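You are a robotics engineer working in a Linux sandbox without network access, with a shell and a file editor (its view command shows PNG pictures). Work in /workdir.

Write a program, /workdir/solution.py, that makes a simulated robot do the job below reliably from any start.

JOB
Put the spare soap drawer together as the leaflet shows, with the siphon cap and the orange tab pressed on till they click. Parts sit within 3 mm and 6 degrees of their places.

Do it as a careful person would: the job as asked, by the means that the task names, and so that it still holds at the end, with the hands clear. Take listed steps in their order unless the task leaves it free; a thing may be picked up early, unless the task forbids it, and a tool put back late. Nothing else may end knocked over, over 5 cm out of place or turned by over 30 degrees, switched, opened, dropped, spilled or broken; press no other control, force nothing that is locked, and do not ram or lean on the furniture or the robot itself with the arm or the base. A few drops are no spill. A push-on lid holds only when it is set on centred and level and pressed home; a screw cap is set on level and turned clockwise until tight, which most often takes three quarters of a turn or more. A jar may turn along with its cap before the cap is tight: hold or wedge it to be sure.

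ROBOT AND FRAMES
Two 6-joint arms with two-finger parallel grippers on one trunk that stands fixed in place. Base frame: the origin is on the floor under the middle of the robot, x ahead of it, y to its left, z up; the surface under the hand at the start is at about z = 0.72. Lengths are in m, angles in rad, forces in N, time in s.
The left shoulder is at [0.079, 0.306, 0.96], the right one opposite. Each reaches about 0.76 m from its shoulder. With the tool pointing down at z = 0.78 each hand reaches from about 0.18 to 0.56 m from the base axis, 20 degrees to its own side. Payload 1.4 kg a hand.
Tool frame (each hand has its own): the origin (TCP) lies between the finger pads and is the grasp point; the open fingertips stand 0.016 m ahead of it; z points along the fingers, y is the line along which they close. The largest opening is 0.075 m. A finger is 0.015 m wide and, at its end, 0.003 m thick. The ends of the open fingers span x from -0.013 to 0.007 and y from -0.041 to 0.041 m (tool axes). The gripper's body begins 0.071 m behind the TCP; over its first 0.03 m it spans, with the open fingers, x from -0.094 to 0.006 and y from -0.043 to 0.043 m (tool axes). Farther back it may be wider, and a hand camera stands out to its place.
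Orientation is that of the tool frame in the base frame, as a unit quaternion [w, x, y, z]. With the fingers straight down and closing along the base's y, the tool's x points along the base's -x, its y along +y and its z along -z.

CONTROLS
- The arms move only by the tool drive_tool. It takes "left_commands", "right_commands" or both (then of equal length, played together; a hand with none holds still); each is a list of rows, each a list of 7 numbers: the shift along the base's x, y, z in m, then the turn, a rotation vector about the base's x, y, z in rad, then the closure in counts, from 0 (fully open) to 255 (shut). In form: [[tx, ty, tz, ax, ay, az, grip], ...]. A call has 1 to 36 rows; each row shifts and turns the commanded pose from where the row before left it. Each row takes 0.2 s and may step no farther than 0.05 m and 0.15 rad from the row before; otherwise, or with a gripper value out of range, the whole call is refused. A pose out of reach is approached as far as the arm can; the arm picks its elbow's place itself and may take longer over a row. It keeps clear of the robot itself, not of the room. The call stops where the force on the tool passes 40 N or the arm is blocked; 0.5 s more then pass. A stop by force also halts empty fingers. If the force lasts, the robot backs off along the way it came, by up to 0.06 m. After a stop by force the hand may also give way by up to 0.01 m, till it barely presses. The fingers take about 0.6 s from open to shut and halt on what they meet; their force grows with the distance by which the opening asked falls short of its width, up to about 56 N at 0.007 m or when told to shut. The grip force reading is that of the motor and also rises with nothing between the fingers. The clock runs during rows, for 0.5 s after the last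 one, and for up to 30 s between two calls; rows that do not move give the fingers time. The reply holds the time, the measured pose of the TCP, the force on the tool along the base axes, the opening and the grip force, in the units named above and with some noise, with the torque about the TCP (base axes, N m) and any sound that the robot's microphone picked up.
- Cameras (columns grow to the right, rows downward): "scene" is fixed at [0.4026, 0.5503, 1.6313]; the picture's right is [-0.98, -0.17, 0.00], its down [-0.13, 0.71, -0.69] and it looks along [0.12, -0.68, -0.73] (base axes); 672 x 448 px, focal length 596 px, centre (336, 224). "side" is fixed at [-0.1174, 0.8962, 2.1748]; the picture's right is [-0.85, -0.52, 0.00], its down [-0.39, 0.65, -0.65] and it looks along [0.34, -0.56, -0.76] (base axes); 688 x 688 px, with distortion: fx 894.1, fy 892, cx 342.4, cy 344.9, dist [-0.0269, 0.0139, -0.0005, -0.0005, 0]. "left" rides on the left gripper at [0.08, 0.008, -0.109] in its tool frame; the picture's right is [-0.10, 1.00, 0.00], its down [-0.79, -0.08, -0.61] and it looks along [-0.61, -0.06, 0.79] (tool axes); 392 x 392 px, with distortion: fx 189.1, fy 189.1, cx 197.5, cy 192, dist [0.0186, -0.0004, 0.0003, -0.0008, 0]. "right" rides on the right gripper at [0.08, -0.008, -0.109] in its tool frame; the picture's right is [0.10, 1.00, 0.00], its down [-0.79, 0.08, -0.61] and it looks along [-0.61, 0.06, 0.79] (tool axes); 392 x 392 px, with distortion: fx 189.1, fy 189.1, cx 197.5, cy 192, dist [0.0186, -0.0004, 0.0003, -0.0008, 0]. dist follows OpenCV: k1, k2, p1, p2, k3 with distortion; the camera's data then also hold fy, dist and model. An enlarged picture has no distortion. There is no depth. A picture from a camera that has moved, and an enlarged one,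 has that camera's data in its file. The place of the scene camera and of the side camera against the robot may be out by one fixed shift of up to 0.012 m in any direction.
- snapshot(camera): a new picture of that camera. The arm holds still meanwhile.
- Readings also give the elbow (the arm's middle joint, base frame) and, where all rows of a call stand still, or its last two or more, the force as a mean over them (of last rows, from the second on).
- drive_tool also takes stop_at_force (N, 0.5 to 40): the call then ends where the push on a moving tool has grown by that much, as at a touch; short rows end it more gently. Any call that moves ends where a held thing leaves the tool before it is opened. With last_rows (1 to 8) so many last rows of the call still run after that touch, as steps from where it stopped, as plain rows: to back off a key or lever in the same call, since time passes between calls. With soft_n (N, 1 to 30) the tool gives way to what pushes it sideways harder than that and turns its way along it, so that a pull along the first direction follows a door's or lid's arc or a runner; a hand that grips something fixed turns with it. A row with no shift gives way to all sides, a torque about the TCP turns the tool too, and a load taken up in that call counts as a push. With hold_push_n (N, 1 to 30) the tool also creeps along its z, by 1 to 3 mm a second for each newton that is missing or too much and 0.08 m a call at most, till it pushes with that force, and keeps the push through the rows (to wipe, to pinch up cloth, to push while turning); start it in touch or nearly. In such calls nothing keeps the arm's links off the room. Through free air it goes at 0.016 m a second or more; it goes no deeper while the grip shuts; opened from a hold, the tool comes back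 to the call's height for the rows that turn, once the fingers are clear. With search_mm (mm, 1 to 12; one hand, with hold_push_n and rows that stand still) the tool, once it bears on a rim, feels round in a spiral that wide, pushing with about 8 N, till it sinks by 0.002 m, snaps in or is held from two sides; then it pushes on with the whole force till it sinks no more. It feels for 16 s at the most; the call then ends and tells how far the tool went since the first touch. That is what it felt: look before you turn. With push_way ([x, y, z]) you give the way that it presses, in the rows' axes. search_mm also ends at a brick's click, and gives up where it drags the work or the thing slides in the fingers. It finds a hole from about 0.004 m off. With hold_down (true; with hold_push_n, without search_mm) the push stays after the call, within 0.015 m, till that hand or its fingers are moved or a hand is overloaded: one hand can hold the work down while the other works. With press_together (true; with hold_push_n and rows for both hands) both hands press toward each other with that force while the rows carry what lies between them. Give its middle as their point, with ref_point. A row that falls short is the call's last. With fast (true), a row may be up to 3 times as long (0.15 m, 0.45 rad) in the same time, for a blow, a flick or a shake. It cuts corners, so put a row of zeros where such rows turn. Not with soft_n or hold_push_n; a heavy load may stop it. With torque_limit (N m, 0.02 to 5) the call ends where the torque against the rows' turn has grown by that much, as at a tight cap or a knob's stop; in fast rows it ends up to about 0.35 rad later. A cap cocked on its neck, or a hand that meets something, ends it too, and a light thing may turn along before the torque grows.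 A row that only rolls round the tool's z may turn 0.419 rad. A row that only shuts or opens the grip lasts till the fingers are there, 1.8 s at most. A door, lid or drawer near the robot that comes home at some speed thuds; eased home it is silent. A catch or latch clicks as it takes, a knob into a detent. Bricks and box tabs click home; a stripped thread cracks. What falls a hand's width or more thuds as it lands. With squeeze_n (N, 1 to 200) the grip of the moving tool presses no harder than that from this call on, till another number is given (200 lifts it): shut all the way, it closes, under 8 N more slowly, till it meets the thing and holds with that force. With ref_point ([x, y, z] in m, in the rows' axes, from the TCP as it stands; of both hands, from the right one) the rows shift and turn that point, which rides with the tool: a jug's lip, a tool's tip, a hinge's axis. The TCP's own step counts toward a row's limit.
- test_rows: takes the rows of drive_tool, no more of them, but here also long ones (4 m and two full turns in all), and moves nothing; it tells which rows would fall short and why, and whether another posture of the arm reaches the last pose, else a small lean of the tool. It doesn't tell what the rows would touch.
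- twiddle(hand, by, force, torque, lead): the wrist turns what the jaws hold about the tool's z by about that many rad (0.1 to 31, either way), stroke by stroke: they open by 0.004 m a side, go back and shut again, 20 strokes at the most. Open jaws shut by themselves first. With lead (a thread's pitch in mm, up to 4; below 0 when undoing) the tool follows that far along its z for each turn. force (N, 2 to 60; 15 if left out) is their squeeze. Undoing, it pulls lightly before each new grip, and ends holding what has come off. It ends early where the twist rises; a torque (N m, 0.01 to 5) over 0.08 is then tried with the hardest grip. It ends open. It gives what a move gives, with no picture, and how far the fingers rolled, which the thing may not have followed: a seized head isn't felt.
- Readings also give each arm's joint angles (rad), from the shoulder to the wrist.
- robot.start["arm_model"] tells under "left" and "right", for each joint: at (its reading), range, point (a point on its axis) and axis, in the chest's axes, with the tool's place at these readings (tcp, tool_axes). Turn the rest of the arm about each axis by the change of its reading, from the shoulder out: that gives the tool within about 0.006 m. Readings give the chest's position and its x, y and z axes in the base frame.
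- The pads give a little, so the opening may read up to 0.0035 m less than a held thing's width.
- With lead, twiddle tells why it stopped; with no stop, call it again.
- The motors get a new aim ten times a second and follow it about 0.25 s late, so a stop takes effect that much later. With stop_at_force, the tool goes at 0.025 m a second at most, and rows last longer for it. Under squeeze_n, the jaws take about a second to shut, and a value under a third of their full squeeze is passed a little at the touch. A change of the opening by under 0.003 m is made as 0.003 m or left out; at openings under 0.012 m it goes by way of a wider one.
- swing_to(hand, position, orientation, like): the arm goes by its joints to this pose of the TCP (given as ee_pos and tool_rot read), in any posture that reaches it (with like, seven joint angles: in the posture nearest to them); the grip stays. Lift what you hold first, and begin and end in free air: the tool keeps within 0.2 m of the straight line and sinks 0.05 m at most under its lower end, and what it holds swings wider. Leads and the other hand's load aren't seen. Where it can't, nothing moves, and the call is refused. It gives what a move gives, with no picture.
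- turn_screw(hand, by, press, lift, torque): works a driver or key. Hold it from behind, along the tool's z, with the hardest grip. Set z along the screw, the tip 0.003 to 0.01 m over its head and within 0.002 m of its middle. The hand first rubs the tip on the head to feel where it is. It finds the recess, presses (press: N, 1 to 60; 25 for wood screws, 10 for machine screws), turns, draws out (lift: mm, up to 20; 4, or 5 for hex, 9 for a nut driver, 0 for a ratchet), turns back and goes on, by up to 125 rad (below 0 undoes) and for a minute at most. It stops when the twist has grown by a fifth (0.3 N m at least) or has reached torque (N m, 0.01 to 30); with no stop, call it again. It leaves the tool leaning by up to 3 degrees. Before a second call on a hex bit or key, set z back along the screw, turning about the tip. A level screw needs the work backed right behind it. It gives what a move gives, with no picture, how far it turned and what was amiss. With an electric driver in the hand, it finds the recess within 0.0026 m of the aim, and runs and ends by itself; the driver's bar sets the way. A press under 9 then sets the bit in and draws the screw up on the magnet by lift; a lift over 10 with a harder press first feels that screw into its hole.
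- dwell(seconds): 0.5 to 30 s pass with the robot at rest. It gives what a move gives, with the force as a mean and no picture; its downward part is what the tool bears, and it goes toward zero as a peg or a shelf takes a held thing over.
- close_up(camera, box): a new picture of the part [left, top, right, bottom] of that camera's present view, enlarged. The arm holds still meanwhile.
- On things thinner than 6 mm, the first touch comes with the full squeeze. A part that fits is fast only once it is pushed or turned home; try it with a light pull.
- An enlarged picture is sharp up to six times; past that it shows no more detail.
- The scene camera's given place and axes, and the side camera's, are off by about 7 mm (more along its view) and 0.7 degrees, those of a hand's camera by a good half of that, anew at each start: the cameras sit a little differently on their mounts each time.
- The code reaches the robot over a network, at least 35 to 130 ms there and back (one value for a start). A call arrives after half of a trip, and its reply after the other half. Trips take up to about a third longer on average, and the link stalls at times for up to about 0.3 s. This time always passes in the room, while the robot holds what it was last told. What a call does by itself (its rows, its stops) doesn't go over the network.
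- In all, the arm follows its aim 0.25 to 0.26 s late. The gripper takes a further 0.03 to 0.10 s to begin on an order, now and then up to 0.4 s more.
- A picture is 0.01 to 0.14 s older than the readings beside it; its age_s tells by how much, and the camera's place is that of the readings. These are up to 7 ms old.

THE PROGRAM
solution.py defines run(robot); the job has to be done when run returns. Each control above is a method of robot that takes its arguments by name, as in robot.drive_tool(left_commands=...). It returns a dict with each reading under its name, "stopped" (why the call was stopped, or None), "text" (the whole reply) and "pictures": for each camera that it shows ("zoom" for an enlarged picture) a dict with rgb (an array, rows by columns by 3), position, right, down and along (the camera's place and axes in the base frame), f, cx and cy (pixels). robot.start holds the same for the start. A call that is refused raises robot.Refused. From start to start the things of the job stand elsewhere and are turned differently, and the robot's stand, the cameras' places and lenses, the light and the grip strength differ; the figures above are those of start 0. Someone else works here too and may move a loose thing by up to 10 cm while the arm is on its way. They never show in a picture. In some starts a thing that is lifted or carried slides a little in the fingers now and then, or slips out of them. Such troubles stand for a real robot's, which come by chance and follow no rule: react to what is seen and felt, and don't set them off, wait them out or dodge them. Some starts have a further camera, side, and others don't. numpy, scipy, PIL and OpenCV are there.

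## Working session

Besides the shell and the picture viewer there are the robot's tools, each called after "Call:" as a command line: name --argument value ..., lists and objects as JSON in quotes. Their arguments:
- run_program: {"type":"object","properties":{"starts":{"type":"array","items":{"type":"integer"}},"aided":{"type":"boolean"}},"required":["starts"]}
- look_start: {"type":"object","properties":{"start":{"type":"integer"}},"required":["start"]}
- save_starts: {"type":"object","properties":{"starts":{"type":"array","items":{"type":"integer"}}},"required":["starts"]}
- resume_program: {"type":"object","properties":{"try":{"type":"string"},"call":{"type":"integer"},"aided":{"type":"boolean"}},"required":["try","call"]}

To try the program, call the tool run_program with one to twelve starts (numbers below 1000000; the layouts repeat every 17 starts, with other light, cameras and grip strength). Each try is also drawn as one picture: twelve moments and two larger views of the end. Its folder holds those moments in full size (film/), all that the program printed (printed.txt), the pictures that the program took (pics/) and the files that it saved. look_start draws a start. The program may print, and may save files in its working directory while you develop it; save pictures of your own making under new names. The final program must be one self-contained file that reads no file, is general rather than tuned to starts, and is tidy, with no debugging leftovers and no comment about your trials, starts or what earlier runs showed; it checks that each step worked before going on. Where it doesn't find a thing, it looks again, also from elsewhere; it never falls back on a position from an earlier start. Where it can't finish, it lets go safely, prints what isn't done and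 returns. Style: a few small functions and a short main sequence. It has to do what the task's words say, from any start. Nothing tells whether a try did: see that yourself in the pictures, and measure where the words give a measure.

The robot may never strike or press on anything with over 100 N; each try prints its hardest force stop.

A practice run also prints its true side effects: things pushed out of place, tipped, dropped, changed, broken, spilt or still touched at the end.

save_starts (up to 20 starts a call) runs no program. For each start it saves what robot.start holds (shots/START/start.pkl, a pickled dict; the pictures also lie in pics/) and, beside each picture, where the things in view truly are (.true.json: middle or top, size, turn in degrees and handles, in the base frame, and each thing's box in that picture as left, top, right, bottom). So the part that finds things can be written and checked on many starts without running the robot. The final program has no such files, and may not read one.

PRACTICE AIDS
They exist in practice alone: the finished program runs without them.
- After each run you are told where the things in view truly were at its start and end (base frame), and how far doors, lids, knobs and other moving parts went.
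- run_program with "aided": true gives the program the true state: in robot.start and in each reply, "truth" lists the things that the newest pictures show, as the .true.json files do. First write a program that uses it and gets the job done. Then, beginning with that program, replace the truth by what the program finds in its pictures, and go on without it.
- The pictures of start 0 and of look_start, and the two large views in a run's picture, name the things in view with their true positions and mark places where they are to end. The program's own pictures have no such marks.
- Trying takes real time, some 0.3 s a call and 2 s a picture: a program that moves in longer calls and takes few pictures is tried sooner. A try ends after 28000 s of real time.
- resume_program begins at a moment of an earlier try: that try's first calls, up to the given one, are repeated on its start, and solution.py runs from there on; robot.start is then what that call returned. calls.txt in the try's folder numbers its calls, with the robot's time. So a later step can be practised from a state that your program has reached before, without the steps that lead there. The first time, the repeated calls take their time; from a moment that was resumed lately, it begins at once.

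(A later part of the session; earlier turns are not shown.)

```bash
cd /workdir && cat src/5_arm.py src/6_world.py
```

```text
# ---------------------------------------------------------------- arms

LOW = np.array([-2.5, -1.5, 0.42, -1.535, -1.535, -2.059])
HIGH = np.array([2.5, 2.0, 3.0, 1.535, 1.535, 2.059])
UPPER_ARM, FOREARM, ELBOW_KINK = 264.0, np.hypot(245, 60), np.arctan2(60, 245)
WRIST_TO_TOOL = shift(-44, 0, -166.3) @ np.diag([-1.0, 1, -1, 1])

LINKS = [Shape([block(76, 84, -50, 305)]), Shape([box(-40, 285, -44, 44, 10, 100)]),
         Shape([box(-38, 98, -38, 38, -112, 20)]),
         Shape([box(-97, 7, -44, 44, -101, -55), block(70, 70, -166, -101, x=-44)])]


def link_poses(joints):
    """Upper arm, forearm, wrist and tool in the frame of the shoulder's upright axis."""
    q = np.moveaxis(joints, -1, 0)
    upper = turn(Z, q[0]) @ shift(20) @ turn(Y, q[1])
    fore = upper @ shift(z=UPPER_ARM) @ turn(Y, q[2] - np.pi / 2)
    wrist = fore @ shift(245, 0, 60) @ turn(Y, q[3] - np.pi / 2)
    return upper, fore, wrist, wrist @ shift(z=-74) @ turn(X, q[4]) @ turn(Z, q[5]) @ WRIST_TO_TOOL


def forward(joints):
    return link_poses(joints)[3]


def inverse(poses):
    """Joint angles for tool poses in the shoulder frame; out of reach, the arm comes out straight."""
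    wrist = poses @ inv(WRIST_TO_TOOL)
    x, y, z = np.moveaxis(wrist[..., :3, 3], -1, 0)
    swing = np.arctan2(y, x)
    cos, sin = np.cos(swing)[..., None], np.sin(swing)[..., None]
    ahead = cos * wrist[..., 0, :] + sin * wrist[..., 1, :]
    left = cos * wrist[..., 1, :] - sin * wrist[..., 0, :]
    pitch = np.arctan2(ahead[..., 2], wrist[..., 2, 2])
    out, up = np.hypot(x, y) - 20 + 74 * np.sin(pitch), z + 74 * np.cos(pitch)
    bend = np.arccos(((out ** 2 + up ** 2 - UPPER_ARM ** 2 - FOREARM ** 2)
                      / (2 * UPPER_ARM * FOREARM)).clip(-1, 1))
    lean = np.arctan2(out, up) - np.arctan2(FOREARM * np.sin(bend), UPPER_ARM + FOREARM * np.cos(bend))
    elbow = bend + ELBOW_KINK
    return np.stack([swing, lean, elbow, (pitch - lean - elbow) % (2 * np.pi) - np.pi,
                     np.arcsin((-left[..., 2]).clip(-1, 1)), np.arctan2(left[..., 0], left[..., 1])], -1)


def jacobian(joints):
    return gap(forward(joints), forward(joints + 1e-4 * np.eye(6))).T / 1e-4


def camera_mount(side):
    return frame((80, 8 * side, -110), (-0.0967 * side, 0.9953, 0), (-0.7867, -0.0764 * side, -0.6126),
                 (-0.6097, -0.0598 * side, 0.7904))


@lru_cache(64)
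def hand_hull(opening, side):
    """Points on the outside of the hand in the tool frame; all but the fingers have a margin."""
    points = []
    for z in (15.2, 9, 2, -5, -12, -21, -30, -40, -48, -55, -68):
        x0, x1, inner, outer = (np.interp(z, FINGER[:, 0], column) for column in FINGER.T[1:])
        points += [(x, way * (opening / 2 + y), z) for x in np.linspace(x0, x1, 2 + int((x1 - x0) / 16))
                   for y in (inner + 1, outer) for way in (-1, 1)]
    points += [(x, y, z) for x in (-99, -45, 11) for y in np.linspace(-47, 47, 9) for z in (-65, -84)]
    points += [(-44 + 34 * np.cos(a), 34 * np.sin(a), z) for a in np.arange(8) * np.pi / 4 for z in (-120, -190)]
    points += [(x + 5, 0.1 * side * x + y, -107) for x in range(0, 80, 10) for y in (-6, 6)]
    cube = np.array([(x, y, z) for x in (-13, 0, 13) for y in (-13, 13) for z in (-25, -12, 1)])
    return np.vstack([points, moved(camera_mount(side), cube)])


def eased(start, end, pace=0.1):
    """Steps from start to end that begin and finish gently and are at most `pace` long."""
    count = int(1.5 * np.abs(end - start).max() / pace) + 2
    return start + np.multiply.outer((1 - np.cos(np.arange(1, count + 1) * np.pi / count)) / 2, end - start)


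SHOULDER = np.eye(6)[1]
PARKED = np.array([0.0, -0.5, 2.15, 1.25, 0.0, 0.0])
STIFFNESS = 1000 * np.array([80, 80, 80, 10, 10, 10])
DEAD_BAND = DEG * np.array([0.3, 1.3, 0.7, 0.8, 0.7, 0.6])
SAG_GAIN, BAND_GAIN = np.array([[0, 0.35, 0.35, 0.35, 0.2, 0.2], [0.4, 0.1, 0.1, 0.1, 0.25, 0.25]])
PLANAR = np.array([0, 1, 1, 1, 0, 0], bool)
RUN_UP = DEG * np.array([0.8, 2.0, 1.2, -1.5, 1.5, 1.5])
SCATTER = DEG * np.array([0.04, 0, 0, 0, 0.1, 0.1])
SIDEWAYS_SETS = np.array([(a, 0, 0, 0, b, c) for a, b, c in np.ndindex(2, 2, 2)], bool)
WIGGLE, WIGGLE_RATES = DEG * np.array([0.7, 0, 0, 1.4, 1.3, 1.8]), np.array([0.45, 0, 0, 0.7, 0.45, 0.9])
MODEL_SPREAD = np.r_[15, 15, 8, 0.01, 0.01, 0.03, [0.04] * 6, 3, 3, 3]


class Arm:
    """One arm: its calibrated kinematics and a servo that makes up for the joints' friction."""

    def __init__(self, robot, name):
        self.robot, self.name, self.side = robot, name, 1 if name == "left" else -1
        self.shoulder = shift(60, 300 * self.side, 960)
        self.mount = camera_mount(self.side)
        self.band, self.sag = DEAD_BAND, np.zeros(6)
        self.closure, self.clicks, self.sightings = 0, 0, []
        self.part = self.held = self.width = None
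        self.read(robot.start)
        self.aim = self.joints
        self.stand_at(np.eye(4))

    def stand_at(self, origin):
        self.base = self.nominal_base = origin @ self.shoulder
        self.offsets, self.flange = np.zeros(6), np.eye(4)

    def tool(self, joints=None):
        return self.base @ forward((self.joints if joints is None else joints) + self.offsets) @ self.flange

    def camera(self):
        return self.tool() @ self.mount

    def links(self):
        poses = [*(self.base @ np.array(link_poses(self.joints + self.offsets)[:3])), self.tool()]
        return [*zip(LINKS, poses), (fingers(round(self.opening)), self.tool())]

    def hull(self):
        """Points on the outside of the hand and of what it holds, in the tool frame."""
        load = [moved(self.held, self.part.shape.points[::4])] if self.part else []
        return np.vstack([hand_hull(round(self.opening), self.side)] + load)

    def solve(self, poses):
        return inverse(inv(self.base) @ poses @ inv(self.flange)) - self.offsets

    def leeway(self, poses):
        """How far each joint would stay from its limits."""
        joints = self.solve(poses)
        return np.minimum(joints - LOW + self.offsets.clip(None, 0), HIGH - joints - self.offsets.clip(0))

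    def room(self, poses):
        return self.leeway(poses).min(-1)

    def strain(self, poses, least=0.06):
        """A cost that grows towards the joints' limits; infinite just before them and near the parked arm."""
        leeway = self.leeway(poses)
        hand = moved(inv(self.base) @ poses, [(0, 0, 0), (80, 0, -110), (-44, 0, -166)])
        apart = norm(hand[..., :2] - [140, -600 * self.side], axis=-1).min(-1) > 215
        return np.where((leeway.min(-1) > least) & apart, 8 * ((0.45 - leeway).clip(0) ** 2).sum(-1), np.inf)

    def slopes(self, joints, held=np.eye(4)):
        """How a frame that rides with the tool moves with each joint."""
        return gap(self.tool(joints) @ held, self.tool(joints + 1e-4 * np.eye(6)) @ held).T / 1e-4

    def learn(self, tool):
        """Refits the kinematics to all poses in which the tool was seen, exactly for this last one."""
        self.sightings.append((self.joints, tool))
        joints, tools = map(np.array, zip(*self.sightings))
        alike = np.exp(-(norm(joints[:, None] - joints, axis=2) / 0.15) ** 2).sum(1, keepdims=True)

        def misses(model):
            model = model * MODEL_SPREAD
            self.base, self.offsets = nudged(self.nominal_base, model[:6]), model[6:12]
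            self.flange = shift(*model[12:])
            errors = gap(self.tool(joints), tools) / np.repeat([1.5, 0.005], 3) / np.sqrt(alike)
            return np.r_[errors.ravel(), model / MODEL_SPREAD]
        misses(least_squares(misses, np.zeros(15), loss="soft_l1", f_scale=2).x)
        self.flange = self.flange @ inv(self.tool()) @ tool

    def read(self, reply):
        angles = np.delete(reply[self.name + "_joint angles"], 2) - [0, 0, 0, 0, np.pi / 2, 0]
        rounded = angles * [-self.side, 1, 1, 1, self.side, self.side]
        miss = 1000 * np.array(reply[self.name + "_ee_pos"]) - (self.shoulder @ forward(rounded))[:3, 3]
        self.joints = rounded + np.linalg.pinv(jacobian(rounded)[:3], 0.1) @ miss
        self.opening = 1000 * reply[self.name + "_grip_width"]

    def play(self, aims, **options):
        """Leads the motors' aim through these joint angles."""
        poses, rows = forward(np.vstack([self.aim, aims])), []
        for step in gap(poses[:-1], poses[1:]):
            count = int(max(norm(step[:3]) / 49, norm(step[3:]) / 0.149)) + 1
            rows += [(step * np.repeat([0.001, 1], 3) / count).tolist() + [self.closure]] * count
        for first in range(0, len(rows), 36):
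            reply = self.robot.drive_tool(**{self.name + "_commands": rows[first:first + 36]}, **options)
            self.read(reply)
            self.clicks += "click" in reply["text"]
            if self.part and self.opening < self.width / 2 - 1:
                self.aim, self.part = self.joints, None
                raise Trouble("the part slipped out of the fingers")
            if reply["stopped"]:
                self.aim = self.joints
                raise Trouble(f"the {self.name} arm was stopped: {reply['stopped']}")
        self.aim = aims[-1]

    def follow(self, *stretches, free=True):
        """Leads each joint by its dead band and relaxes at the end; learns from moves in free air."""
        path = np.vstack([self.joints, *stretches])
        moving = np.ptp(path, axis=0) > 0.05 * DEG
        ways = np.sign(np.diff(path, axis=0))
        for k in range(1, len(ways)):
            ways[k] = np.where(ways[k] == 0, ways[k - 1], ways[k])
        aims = path[1:] + ways * self.band
        self.play(np.where(moving, self.sag + [*aims, aims[-1], aims[-1], path[-1]], self.aim))
        short = (path[-1] - self.joints).clip(-1.5 * DEG, 1.5 * DEG) * moving * free
        self.sag = (self.sag + SAG_GAIN * short).clip(-3 * DEG, 3 * DEG)
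        self.band = (self.band + BAND_GAIN * short * ways[-1]).clip(0.4 * DEAD_BAND, 2 * DEAD_BAND)

    def go(self, joints, pace=0.1):
        self.follow(eased(self.joints, joints, pace))

    def glide(self, pose, pace=8.0, free=True):
        """Moves the tool along a straight line, as far as the joints allow."""
        start = self.tool()
        twists = eased(np.zeros(6), gap(start, pose) * np.repeat([1, 200], 3), pace) / np.repeat([1, 200], 3)
        path = self.solve(np.array([nudged(start, twist) for twist in twists]))
        self.follow(path.clip(LOW + 0.02, HIGH - 0.02), free=free)

    def drop(self, height, free=True):
        """Goes straight to a height, leaving the joints that act sideways alone."""
        tools = shift(z=eased(np.zeros(1), np.array([height - self.tool()[2, 3]]), 3)[:, 0]) @ self.tool()
        self.follow(np.where(PLANAR, self.solve(tools), self.joints), free=free)

    def grip(self, opening, force=200):
        self.closure = int(round(255 * (1 - min(opening, 75) / 75)))
        self.play([self.aim] * 4, squeeze_n=force)

    def raised(self, joints, height):
        """The joints with the shoulder alone leant back till the tool is so much higher."""
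        return joints + SHOULDER * height / self.slopes(joints)[2, 1]

    def run_in(self, target, chosen):
        """Brings the chosen joints to the target, always from the same side and at the same pace."""
        end, run = np.where(chosen, target, self.joints), RUN_UP * chosen
        self.follow(eased(self.joints, end - run), eased(end - run, end, 0.012))

    def steer(self, target, slopes, tolerance):
        """Trims the joints that act sideways till they would put the held frame right."""
        for _ in range(10):
            miss = slopes @ ((target - self.joints) * ~PLANAR)
            steps = np.array([np.linalg.pinv(slopes * chosen) @ miss for chosen in SIDEWAYS_SETS])
            left = norm(miss - steps @ slopes.T, axis=1)
            best = np.argmin(left ** 2 + SIDEWAYS_SETS @ (SCATTER * norm(slopes, axis=0)) ** 2)
            if left[0] < tolerance or best == 0:
                break
            self.run_in(self.joints + steps[best], SIDEWAYS_SETS[best])

    def drop_miss(self, target, slopes):
        """How far off the held frame would land if the shoulder alone brought it down."""
        miss = slopes @ (target - self.joints)
        return norm(miss - slopes[:, 1] * miss[2] / slopes[2, 1])

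    def line_up(self, target, slopes, height, tolerance):
        """Comes down to `height` above the target until the shoulder alone would land well on it."""
        for attempt in range(10):
            allowed = tolerance * (1 + attempt / 6)
            if norm(slopes @ ((target - self.joints) * ~PLANAR)) > 0.8 * allowed:
                self.sink_to(self.tool(target)[2, 3] + height + 15, 8)
                self.steer(target, slopes, 0.6 * allowed)
            self.run_in(self.raised(target, height), PLANAR)
            if self.drop_miss(target, slopes) < allowed:
                break

    def sink_to(self, height, tolerance):
        """Brings the tool to a height by the shoulder alone, leaning a little on whatever is in the way."""
        lead = 0
        for _ in range(3):
            short = height - self.tool()[2, 3]
            if abs(short) > tolerance:
                lead = lead if lead * short > 0 else 0
                self.follow(eased(self.joints, self.raised(self.joints, short + lead), 0.008), free=False)
                lead += 0.7 * np.clip(height - self.tool()[2, 3], -4, 4)

    def bearing(self, joints, force, held):
        """The aim at which the arm, standing at these joints, presses `held` down with this force."""
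        torques = -force * self.slopes(joints, held)[2]
        return joints + torques / STIFFNESS + self.band * np.tanh(torques / STIFFNESS / self.band)

    def bear(self, force, held, wiggle=0.0):
        """Presses `held` down where it stands, wiggling if asked, and relaxes."""
        aim = self.sag + self.bearing(self.joints, force, held)
        rocking = wiggle * WIGGLE * np.sin(np.outer(np.arange(28 if wiggle else 4), WIGGLE_RATES))
        self.play([*eased(self.aim, aim, 0.05), *(aim + rocking), aim, aim])
        self.play(eased(self.aim, self.sag + self.joints, 0.08))
# ---------------------------------------------------------------- the work place

TABLE, BOARD = box(-700, 700, -265, 400, -150, -9), block(840, 340, -9, 0, y=-60)
WALL = box(550, 700, -750, 400, 0, 900)
LEAFLET = [box(-330, 330, 135 + 10 * step, 400, 0, 34 * (step + 1)) for step in range(8)]
ANY_LOOSE_PART = box(-460, 500, -270, 135, 0, 68)
TRUNK = [box(-300, 150, -450, 450, 0, 860), box(-300, 90, -110, 110, 0, 1600)]


class Terrain:
    """A height map of everything that the hands have to stay above, grown by a margin."""

    CORNER, CELLS = np.array([-700, -750]), (1100, 1400)

    def __init__(self, groups, margin=3):
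        self.heights = np.full(self.CELLS, -150, np.float32)
        for solids, pose in groups:
            for solid in solids:
                self.raise_to(moved(pose, solid.corners))
        form = cv2.MORPH_ELLIPSE if margin < 6 else cv2.MORPH_RECT
        self.heights = cv2.dilate(self.heights, cv2.getStructuringElement(form, (2 * margin + 1,) * 2))

    def raise_to(self, corners):
        cells = np.round(corners[:, :2] - self.CORNER).astype(np.int32)
        low, high = cells.min(0).clip(0), cells.max(0).clip(0) + 1
        patch = self.heights[low[1]:high[1], low[0]:high[0]]
        if patch.size:
            mask = cv2.fillConvexPoly(np.zeros(patch.shape, np.uint8), cv2.convexHull(cells - low), 1) > 0
            patch[mask] = np.maximum(patch[mask], corners[:, 2].max())

    def under(self, points):
        cells = (points[..., :2] - self.CORNER + 0.5).astype(int).clip(0, np.array(self.CELLS[::-1]) - 1)
        return self.heights[cells[..., 1], cells[..., 0]]

    def clearance(self, poses, points):
        """For each pose, how far the lowest of the points stays above the terrain."""
        chunks = (moved(poses[k:k + 2000], points) for k in range(0, len(poses) + 1, 2000))
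        return np.concatenate([(spots[..., 2] - self.under(spots)).min(-1) for spots in chunks])


class Cell:
    """The robot with its cameras, and where it believes everything to be."""

    def __init__(self, robot):
        self.robot, self.rng = robot, np.random.default_rng(0)
        self.arms = [Arm(robot, name) for name in ("left", "right")]
        self.cameras = {name: reported_pose(picture) for name, picture in robot.start["pictures"].items()
                        if name in ("scene", "side")}
        self.origin, self.poses = np.eye(4), {}
        self.done, self.clicked, self.known_heading = [], set(), set()

    def things(self, without=None):
        parts = [(part.shape, pose) for part, pose in self.poses.items() if part is not without]
        return [(BODY, np.eye(4)), (FIXTURES, np.eye(4))] + parts

    def terrain(self, without=None, margin=3, extra=()):
        things = [(shape.solids, pose) for shape, pose in self.things(without)]
        room = [TABLE, BOARD, WALL, *LEAFLET, *extra]
        return Terrain([(room, np.eye(4)), (TRUNK, self.origin)] + things, margin)

    def airspace(self):
        """A terrain for long moves, which holds wherever the loose parts may be."""
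        return self.terrain(margin=20, extra=[ANY_LOOSE_PART])

    def goal(self, part):
        return self.poses[part.base] @ part.place if part.base else part.place

    def camera_pose(self, camera):
        return self.cameras[camera] if camera in self.cameras else self.arms[camera == "right"].camera()

    def view(self, camera, picture):
        loads = [(arm.part.shape, arm.tool() @ arm.held) for arm in self.arms if arm.part]
        links = [link for arm in self.arms for link in arm.links()]
        return View(picture, self.camera_pose(camera), self.things() + loads + links)

    def shoot(self, camera, focus=None):
        """A new picture, enlarged round the points in `focus` if there are any."""
        if focus is None:
            return self.robot.snapshot(camera=camera)["pictures"][camera]
        whole = View(self.robot.start["pictures"][camera], self.camera_pose(camera))
        pixels = whole.project(focus).clip(0, whole.size)
        half = whole.size / 2 * (np.ptp(pixels, axis=0) / whole.size).max().clip(1 / 6, 1)
        middle = ((pixels.min(0) + pixels.max(0)) / 2).clip(half, whole.size - half)
        corners = np.r_[middle - half, middle + half].round().astype(int).tolist()
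        return self.robot.close_up(camera=camera, box=corners)["pictures"]["zoom"]

    def look(self, camera, focus=None):
        return self.view(camera, self.shoot(camera, focus))

    def sees(self, camera, shape, pose):
        """The share of the shape that nothing known hides from the camera."""
        return share_seen(self.view(camera, self.robot.start["pictures"][camera]), shape, pose)

    def travel(self, arm, pose):
        """Parks the other arm; takes the tool straight up and over everything, to above the pose."""
        self.park(self.arms[arm.side > 0])
        self.cross(arm, pose)

    def park(self, arm):
        if abs(arm.joints - PARKED).max() > 0.15:
            self.cross(arm, arm.tool(PARKED))

    def cross(self, arm, pose):
        terrain, hull = self.airspace(), arm.hull()
        start = lifted(arm, terrain, hull, arm.tool())
        if start[2, 3] > arm.tool()[2, 3] + 5:
            arm.glide(start, 12)
        path = eased(arm.joints, arm.solve(lifted(arm, terrain, hull, pose)).clip(LOW, HIGH))
        leans = np.arange(0, 0.6, 0.03)
        room = terrain.clearance(arm.tool(path[:, None] - np.outer(leans, SHOULDER)).reshape(-1, 4, 4), hull)
        needed = leans[room.reshape(len(path), -1).clip(None, 25).argmax(1)]
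        arch = (needed - 0.03 * abs(np.subtract.outer(*[np.arange(len(path))] * 2))).max(1)
        high = path - np.outer(arch, SHOULDER)
        arm.follow(eased(arm.joints, high[0]), high, eased(high[-1], path[-1], 0.04))


def lifted(arm, terrain, hull, tool):
    """The pose raised till the hull is above the terrain, as far as the arm can do that."""
    steps = shift(z=np.arange(0, 130, 5.0)) @ tool
    steps = steps[:1 + np.cumprod(arm.room(steps[1:]) > 0.02).sum()]
    return steps[terrain.clearance(steps, hull).clip(None, 10).argmax()]


def share_seen(view, shape, pose):
    return view.clear(moved(pose, shape.outline(moved(inv(pose), view.pose[:3, 3]), 3)[0]), shape).mean()


def surround(shape, pose, margin):
    """Corners of a box round the shape, with a margin."""
    low, high = shape.corners.min(0) - margin, shape.corners.max(0) + margin
    return moved(pose, box(*np.c_[low, high].ravel()).corners)


# ---------------------------------------------------------------- getting one's bearings

FREE = (20, 20, 20, 0.1, 0.1, 0.3)


def find_body(cell):
    """Makes the drawer body the world frame and ties the fixed cameras to it."""
    found = None
    for camera in cell.cameras:
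        view = View(cell.shoot(camera), cell.cameras[camera])
        spots = [found] if found is not None else [shift(x, y, BOARD_TOP) @ turn(Z, -90 * DEG)
                                                   for x in (520, 680) for y in (-240, -80, 80, 240)]
        guesses = [spot @ turn(Z, angle) for spot in spots for angle in np.arange(-32, 33, 4) * DEG]
        rough = search(BODY, guesses, [view], 100, FREE)
        close = View(cell.shoot(camera, surround(BODY, rough.pose, 15)), cell.cameras[camera])
        seen = refine(BODY, rough.pose, [close], FREE)
        if seen.score > 0.55:
            found = seen.pose if found is None else found
        cell.cameras[camera] = inv(seen.pose) @ cell.cameras[camera] if seen.score > 0.55 else None
    if found is None:
        raise Trouble("the drawer body is not to be seen")
    cell.cameras = {camera: pose for camera, pose in cell.cameras.items() if pose is not None}
    cell.origin = inv(shift(*found[:2, 3], BOARD_TOP) @ turn(Z, np.arctan2(found[1, 0], found[0, 0])))
    for arm in cell.arms:
        arm.stand_at(cell.origin)


def viewpoints(cell, arm, point, distances):
    """Tool poses from which the hand camera has the point in its free upper half, sight lines and costs."""
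    heading, lean, roll, distance = cell.rng.uniform(
        [-np.pi, 0, -np.pi, distances[0]], [np.pi, 62 * DEG, np.pi, distances[1]], (12000, 4)).T
    sights = shift(*point) @ turn(Z, heading) @ turn(X, np.pi - lean) @ turn(Z, roll) @ shift(z=-distance)
    tools = sights @ turn(X, -22 * DEG) @ inv(arm.mount)
    costs = arm.strain(tools)
    good = np.flatnonzero(costs < 0.6)
    good = good[cell.airspace().clearance(tools[good], arm.hull()) > 35]
    return tools[good], sights[good, :3, 2], costs[good]


def calibrate_mount(cell, arm):
    """Finds how the camera sits on the hand from where its fingers show."""
    shape = fingers(round(arm.opening))
    view = View(cell.shoot(arm.name, surround(shape, arm.tool() @ shift(z=10), -5)), arm.mount)
    guesses = along_sight(view, shape, np.eye(4), range(-18, 19, 2))
    seen = search(shape, guesses, [view], 12, (8, 8, 8, 0.01, 0.01, 0.01), tries=8)
    if seen.score > 0.66:
        arm.mount = inv(seen.pose) @ arm.mount
    return seen.score > 0.66


def take_bearings(cell, arm):
    """Corrects the arm's kinematics by how the drawer body lies in a picture from its hand."""
    view = cell.look(arm.name, surround(BODY, np.eye(4), 25 if arm.sightings else 50))
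    guesses = along_sight(view, BODY, np.eye(4), range(-30, 31, 10), range(-8, 9, 2))
    seen = search(BODY, guesses, [view], 70, FREE, level=False, tries=5)
    if seen.score > 0.7 and seen.count > 300:
        arm.learn(inv(seen.pose) @ arm.tool())


def calibrate(cell, arm):
    """Looks at the drawer body from postures as unlike as possible."""
    visited, mounted = [np.array([0, 0, 3, 0, 0, 0])], False
    for _ in range(12):
        tools, sights, costs = viewpoints(cell, arm, BODY.middle, (280, 400))
        joints = arm.solve(tools)
        novelty = norm((joints[:, None] - visited) * [3, 2, 1.5, 1.5, 1.5, 0.7], axis=2).min(1)
        best = np.argmin(costs + 3 * sights[:, 2] - novelty * (1 if arm.sightings else 0.2))
        visited.append(joints[best])
        cell.travel(arm, tools[best])
        mounted = mounted or calibrate_mount(cell, arm)
        if mounted:
            take_bearings(cell, arm)
        if len(arm.sightings) >= 5:
            return
    raise Trouble(f"the {arm.name} hand's camera does not make out the drawer body")
```

```bash
cd /workdir && cat src/7_find.py src/8_plan.py
```

```text
# ---------------------------------------------------------------- finding the parts

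RESTING, AS_SEEN = (10, 10, 2, 0.03, 0.03, 0.2), (10, 10, 5, 0.04, 0.04, 0.2)
SEARCH_ORDER = [GRID, GATE, CAP, CUP, TAB, PANEL, SIEVE]
TILES = [shift(x, y) for x in range(-390, 480, 130) for y in (-200, -70, 60)]
LOOKOUTS = [(x, y, 20) for y in (-130, 30) for x in (-280, 280, -140, 140)] + [(0, -170, 20)]
GOOD_SCORE = 0.64


def has_colour(view, part, pose, radius):
    inner = (part.shape.points[::20] + part.shape.middle) / 2
    middle = moved(pose, part.shape.middle)
    reach = int(radius * view.zoom_at(middle)) + 1
    return (view.shows(middle, -reach)[0]
            and windows(view, part.colour, 0, view.project(moved(pose, inner)), reach).max() > 0.45)


def rough_poses(cell, part, views):
    """A few likely poses of a part anywhere on the board, best first."""
    lies = turn(Z, np.arange(0, np.pi * (1 + (part is PANEL)), min(0.26, 12 / part.shape.size))) @ part.rest
    trials = [slide(view, part.shape, tile @ lie, 70, part.colour) for view in views for tile in TILES
              if has_colour(view, part, tile @ part.rest, 70) for lie in lies]
    taken = Terrain([(shape.solids, pose) for shape, pose in cell.things() if shape is not FIXTURES], 0)
    poses = []
    for _, pose in sorted(trials, key=lambda trial: -trial[0]):
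        free = np.mean(taken.under(moved(pose, part.shape.points)) > 0) < 0.15
        if free and all(norm(gap(pose, other)[:2]) > 15 for other in poses):
            poses.append(pose)
    return poses[:4]


def close_views(cell, part, pose, cameras, margin=18):
    """Close-ups of a pose from those of the cameras that see it, the best view first."""
    shares = {camera: cell.sees(camera, part.shape, pose) for camera in cameras}
    return [cell.look(camera, surround(part.shape, pose, margin))
            for camera in sorted(shares, key=shares.get, reverse=True) if shares[camera] > 0.25]


def examine(part, pose, views, radius=10, spread=RESTING):
    """The part's best fit near a pose, and by how much evidence that beats the opposite heading."""
    if not views:
        return Fit(pose, 0.0, 0), 0.0
    angles = np.arange(-2, 3) * 6 / part.shape.size
    fits = [search(part.shape, [spun(part.shape, pose, flip + angle) for angle in angles], views, radius, spread)
            for flip in (0, np.pi)[:1 + part.two_faced]]
    return max(fits, key=evidence), abs(evidence(fits[0]) - evidence(fits[-1]))


def spot(cell, part, cameras):
    """Searches whole pictures of these cameras and checks each likely place in close-ups."""
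    best = Fit(None, 0.0, 0)
    for pose in rough_poses(cell, part, [cell.look(camera) for camera in cameras]):
        seen, _ = examine(part, pose, close_views(cell, part, pose, {*cameras, *cell.cameras}))
        best = max(best, seen, key=evidence)
        if best.score > 0.72:
            break
    return best.pose if best.score > GOOD_SCORE and best.count > 40 else None


def peer_at(cell, point, distances, liking=lambda sights: 2 * sights[:, 2]):
    """Brings the better hand's camera to look at a point, and gives that arm."""
    options = []
    for arm in cell.arms:
        tools, sights, costs = viewpoints(cell, arm, point, distances)
        options += [(cost, arm, tool) for cost, tool in zip(costs + liking(sights), tools)]
    if not options:
        raise Trouble("no hand gets a view there")
    _, arm, tool = min(options, key=lambda option: option[0])
    cell.travel(arm, tool)
    return arm


def find(cell, part):
    """Looks for a part with the fixed cameras and, failing that, from the hands."""
    cell.poses.pop(part, None)
    cell.known_heading.discard(part)
    for arm in cell.arms:
        cell.park(arm)
    pose = spot(cell, part, list(cell.cameras))
    for point in LOOKOUTS:
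        if pose is None:
            pose = spot(cell, part, [peer_at(cell, point, (230, 400)).name])
    if pose is None:
        raise Trouble(f"the {part.name} is not to be found")
    cell.poses[part] = pose


def check_heading(cell, part):
    """Looks at a part from close by until it is plain which way round it is."""
    for _ in range(4):
        pose = cell.poses[part]
        if part is CAP:
            arm = peer_at(cell, moved(pose, part.shape.middle), (170, 330), lambda s: -4 * abs(s @ pose[:3, 2]))
        else:
            arm = peer_at(cell, moved(pose, part.shape.middle), (170, 330), lambda s: 4 * s[:, 2] + abs(s @ pose[:3, 0]))
        seen, margin = examine(part, pose, [cell.look(arm.name, surround(part.shape, pose, 20))], 15, AS_SEEN)
        if seen.score < GOOD_SCORE:
            find(cell, part)
        elif margin > 6:
            cell.poses[part] = spun(part.shape, pose, np.pi * (norm(gap(pose, seen.pose)[3:]) > 1.5))
            cell.known_heading.add(part)
            return
    raise Trouble(f"it is not plain which way round the {part.name} is")


def audit(cell):
    """Finds each loose part that is not known or no longer where it was; tells whether there was any."""
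    views = [cell.look(camera) for camera in cell.cameras]
    loose = [part for part in SEARCH_ORDER if part not in cell.done + [arm.part for arm in cell.arms]]
    lost = [part for part in loose if part not in cell.poses or has_left(cell, part, views)]
    for part in lost:
        cell.poses.pop(part, None)
    for part in lost:
        find(cell, part)
    return bool(lost)


def has_left(cell, part, views):
    pose = cell.poses[part]
    views = [view for view in views if share_seen(view, part.shape, pose) > 0.7]
    if not views or fit(part.shape, pose, views, 1.5, (1, 1, 1, 0.01, 0.01, 0.03)).score > GOOD_SCORE:
        return False
    seen, _ = examine(part, pose, close_views(cell, part, pose, cell.cameras))
    return seen.score < GOOD_SCORE or norm(gap(pose, seen.pose)[:2]) > 3
# ---------------------------------------------------------------- planning

JAW_ROOM, RELEASE_ROOM = 16.0, 7.0
REGRASP_COST = 3.0
Step = namedtuple("Step", "arm grasp width skew spot cost")


@lru_cache(None)
def clear_grasps(part, rescue):
    """The grasps in which the hand keeps off the part itself; those far from its middle cost more."""
    found = []
    for grip in [*part.grips, *part.rescue_grips * rescue]:
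        grasps = grasps_on(*grip)
        for points in np.array_split(hand_hull(round(grasps.widths[0] + JAW_ROOM - 4), 0), 8):
            spots, clear = moved(grasps.poses, points), True
            for solid in part.shape.solids:
                clear &= ~((spots > solid.corners.min(0) - 1.5) & (spots < solid.corners.max(0) + 1.5)).all(2).any(1)
            grasps = some(grasps, clear)
        middle = moved(inv(grasps.poses), part.shape.middle) - PAD_SPOT * Z
        depth = moved(inv(grasps.poses), part.shape.corners)[..., 2].min(1)
        costs = grasps.costs + part.weight * norm(middle, axis=1) / 40
        found.append(some(grasps._replace(costs=costs), (depth > -50) | (part is PANEL)))
    return Grasps(*map(np.concatenate, zip(*found)))


def reach_costs(arm, terrain, tools, openings, lift, slack=0.0):
    """How awkward it is to put the tool at these poses and to lift it from there; inf where it cannot."""
    costs = arm.strain(tools, 0.06 - 0.015 * slack) + 0.8 * (1 + tools[..., 2, 2])
    costs[tools[..., 2, 2] > 0.1] = np.inf
    openings = np.broadcast_to(np.minimum(openings, 75), costs.shape)
    for opening in np.unique(openings):
        chosen = np.isfinite(costs) & (openings == opening)
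        room = terrain.clearance(tools[chosen], hand_hull(round(opening), arm.side))
        liftable = arm.room(shift(z=lift) @ tools[chosen]) > 0.02
        costs[chosen] += np.where((room > 1.2 - slack) & liftable, 3 / room.clip(1.2, 8) ** 1.5, np.inf)
    return costs


def seat_costs(arm, terrain, part, goal, grasps, slack=0.0):
    """The cost of ending each grasp with the part at its place, with the best heading and fall for it."""
    falls = np.linspace(0, part.fall + slack, 1 + int((part.fall + slack) / 3))
    tools = (goal @ part.symmetries)[:, None] @ grasps.poses
    costs, fall = arm.strain(shift(z=part.rise + 10) @ tools, 0.06 - 0.015 * slack) / 2, np.zeros(tools.shape[:2])
    able = np.isfinite(costs)
    openings = np.broadcast_to(grasps.widths + RELEASE_ROOM, able.shape)[able]
    ends = reach_costs(arm, terrain, shift(z=falls)[:, None] @ tools[able], openings, 0, slack) + falls[:, None] / 15
    costs[able] += ends.min(0)
    fall[able] = falls[ends.argmin(0)]
    best = costs.argmin(0)
    return costs.min(0), part.symmetries[best], fall[best, np.arange(len(best))]


def swivelled(tools, angle):
    """Tool poses turned about the upright through the finger pads."""
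    pads = shift(*np.moveaxis(moved(tools, PAD_SPOT * Z), -1, 0))
    return pads @ turn(Z, angle) @ inv(pads) @ tools


def varied(grasps, costs):
    """The cheapest grasp of each kind of approach."""
    order = np.argsort(costs)[:np.isfinite(costs).sum()]
    kinds = np.round(grasps.poses[order, :3, 1:3] * 7).reshape(-1, 6)
    return order[np.unique(kinds, axis=0, return_index=True)[1]]


def free_spots(cell, part, rests, count):
    """Poses in which the part can be set down with room around it, many of them at the board's front edge."""
    bare, crowded, found = cell.terrain(part, 1), cell.terrain(part, 16), []
    for rest in rests:
        x, y, yaw = cell.rng.uniform([-400, -330, -np.pi], [400, 90, np.pi], (8 * count, 3)).T
        outline = moved(turn(Z, yaw) @ rest, part.shape.points[::5])
        spots = shift(x, np.maximum(y, -226 + 30 * (part is CAP) - outline[..., 1].min(1))) @ turn(Z, yaw) @ rest
        points = moved(spots, part.shape.points[::5])
        found.append(spots[(bare.under(points).min(1) == 0) & (crowded.under(points).max(1) == 0)][:count])
    return np.concatenate(found)


def plan_step(cell, part):
    """The next pick and place. A part that is out of reach squarely is taken askew and swivels in the jaws."""
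    pose, terrain = cell.poses[part], cell.terrain(without=part)
    grasps = clear_grasps(part, bool(part.tipped(pose)))
    seats = np.array([seat_costs(arm, terrain, part, cell.goal(part), grasps)[0] for arm in cell.arms])
    for skew in DEG * np.array([0, 12, -12, 24, -24]):
        tools = swivelled(pose @ grasps.poses, skew)
        picks = grasps.costs + [reach_costs(arm, terrain, tools, grasps.widths + JAW_ROOM, 35) for arm in cell.arms]
        costs, spots = picks + seats, np.full(seats.shape, None)
        if costs.min() > REGRASP_COST + 3 and picks.min() < np.inf:
            add_detours(cell, part, grasps, picks, seats, costs, spots)
        side, k = np.unravel_index(costs.argmin(), costs.shape)
        if costs.min() < np.inf:
            return Step(cell.arms[side], grasps.poses[k], grasps.widths[k], skew, spots[side, k], costs.min())
    raise Trouble(f"no hand gets the {part.name} to its place")


def add_detours(cell, part, grasps, picks, seats, costs, first_spots):
    """Enters in `costs` and `first_spots` where it pays to set the part down, once or more, and take it anew."""
    tipped, terrain = part.tipped(cell.poses[part]), cell.terrain(without=part)
    rests = part.rests[1:] if part is GATE else part.rests[:None if tipped else 1]
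    spots = free_spots(cell, part, rests, 200 if tipped else 600)
    chosen = [varied(grasps, row) for row in [*picks, *(seats + grasps.costs)]]
    chosen += [varied(grasps, grasps.costs + cell.rng.uniform(0, 2, len(grasps.costs))) for _ in range(2 * tipped)]
    chosen = np.unique(np.concatenate(chosen))
    tools, openings = spots[:, None] @ grasps.poses[chosen], grasps.widths[chosen] + JAW_ROOM
    holds = np.array([reach_costs(arm, terrain, tools, openings, 35, slack=-0.5) for arm in cell.arms])
    onward = seats[:, chosen]
    for _ in range(4):
        from_spot = (holds + grasps.costs[chosen] + onward[:, None]).min((0, 2))
        via = holds + from_spot[:, None] + REGRASP_COST
        onward = np.minimum(onward, via.min(1))
    for side, k in zip(*np.nonzero(onward < seats[:, chosen])):
        costs[side, chosen[k]] = picks[side, chosen[k]] + onward[side, k]
        first_spots[side, chosen[k]] = spots[via[side, :, k].argmin()]


def plan_press(cell, part):
    """The arm and the tool pose with which shut fingers best bear on the middle of the part's top."""
    top = moved(cell.poses[part], [0, 0, part.shape.corners[:, 2].max()])
    heading, tilt, roll = cell.rng.uniform([-np.pi, 0, -np.pi], [np.pi, 80 * DEG, np.pi], (40000, 3)).T
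    tools = shift(*top) @ turn(Z, heading) @ turn(X, tilt) @ turn(Z, roll) @ TOOL_DOWN @ shift(z=-FINGER[-1, 0])
    corners = moved(tools, [(x, y, FINGER[-1, 0]) for x in FINGER[-1, 1:3] for y in (-3, 3)])
    sunk = top[2] - corners[..., 2]
    weights = np.exp(2 * (sunk - sunk.max(1, keepdims=True)))[..., None]
    touch = (corners * weights).sum(1) / weights.sum(1)
    tools = shift(top[0] - touch[:, 0], top[1] - touch[:, 1], sunk.max(1)) @ tools
    terrain = cell.terrain(without=part)
    costs = np.array([reach_costs(arm, terrain, shift(z=-3) @ tools, 0, 25) for arm in cell.arms]) + tilt ** 2
    side, k = np.unravel_index(costs.argmin(), costs.shape)
    if costs.min() == np.inf:
        raise Trouble(f"no hand gets at the top of the {part.name}")
    return cell.arms[side], tools[k], inv(tools[k]) @ shift(*top)
```

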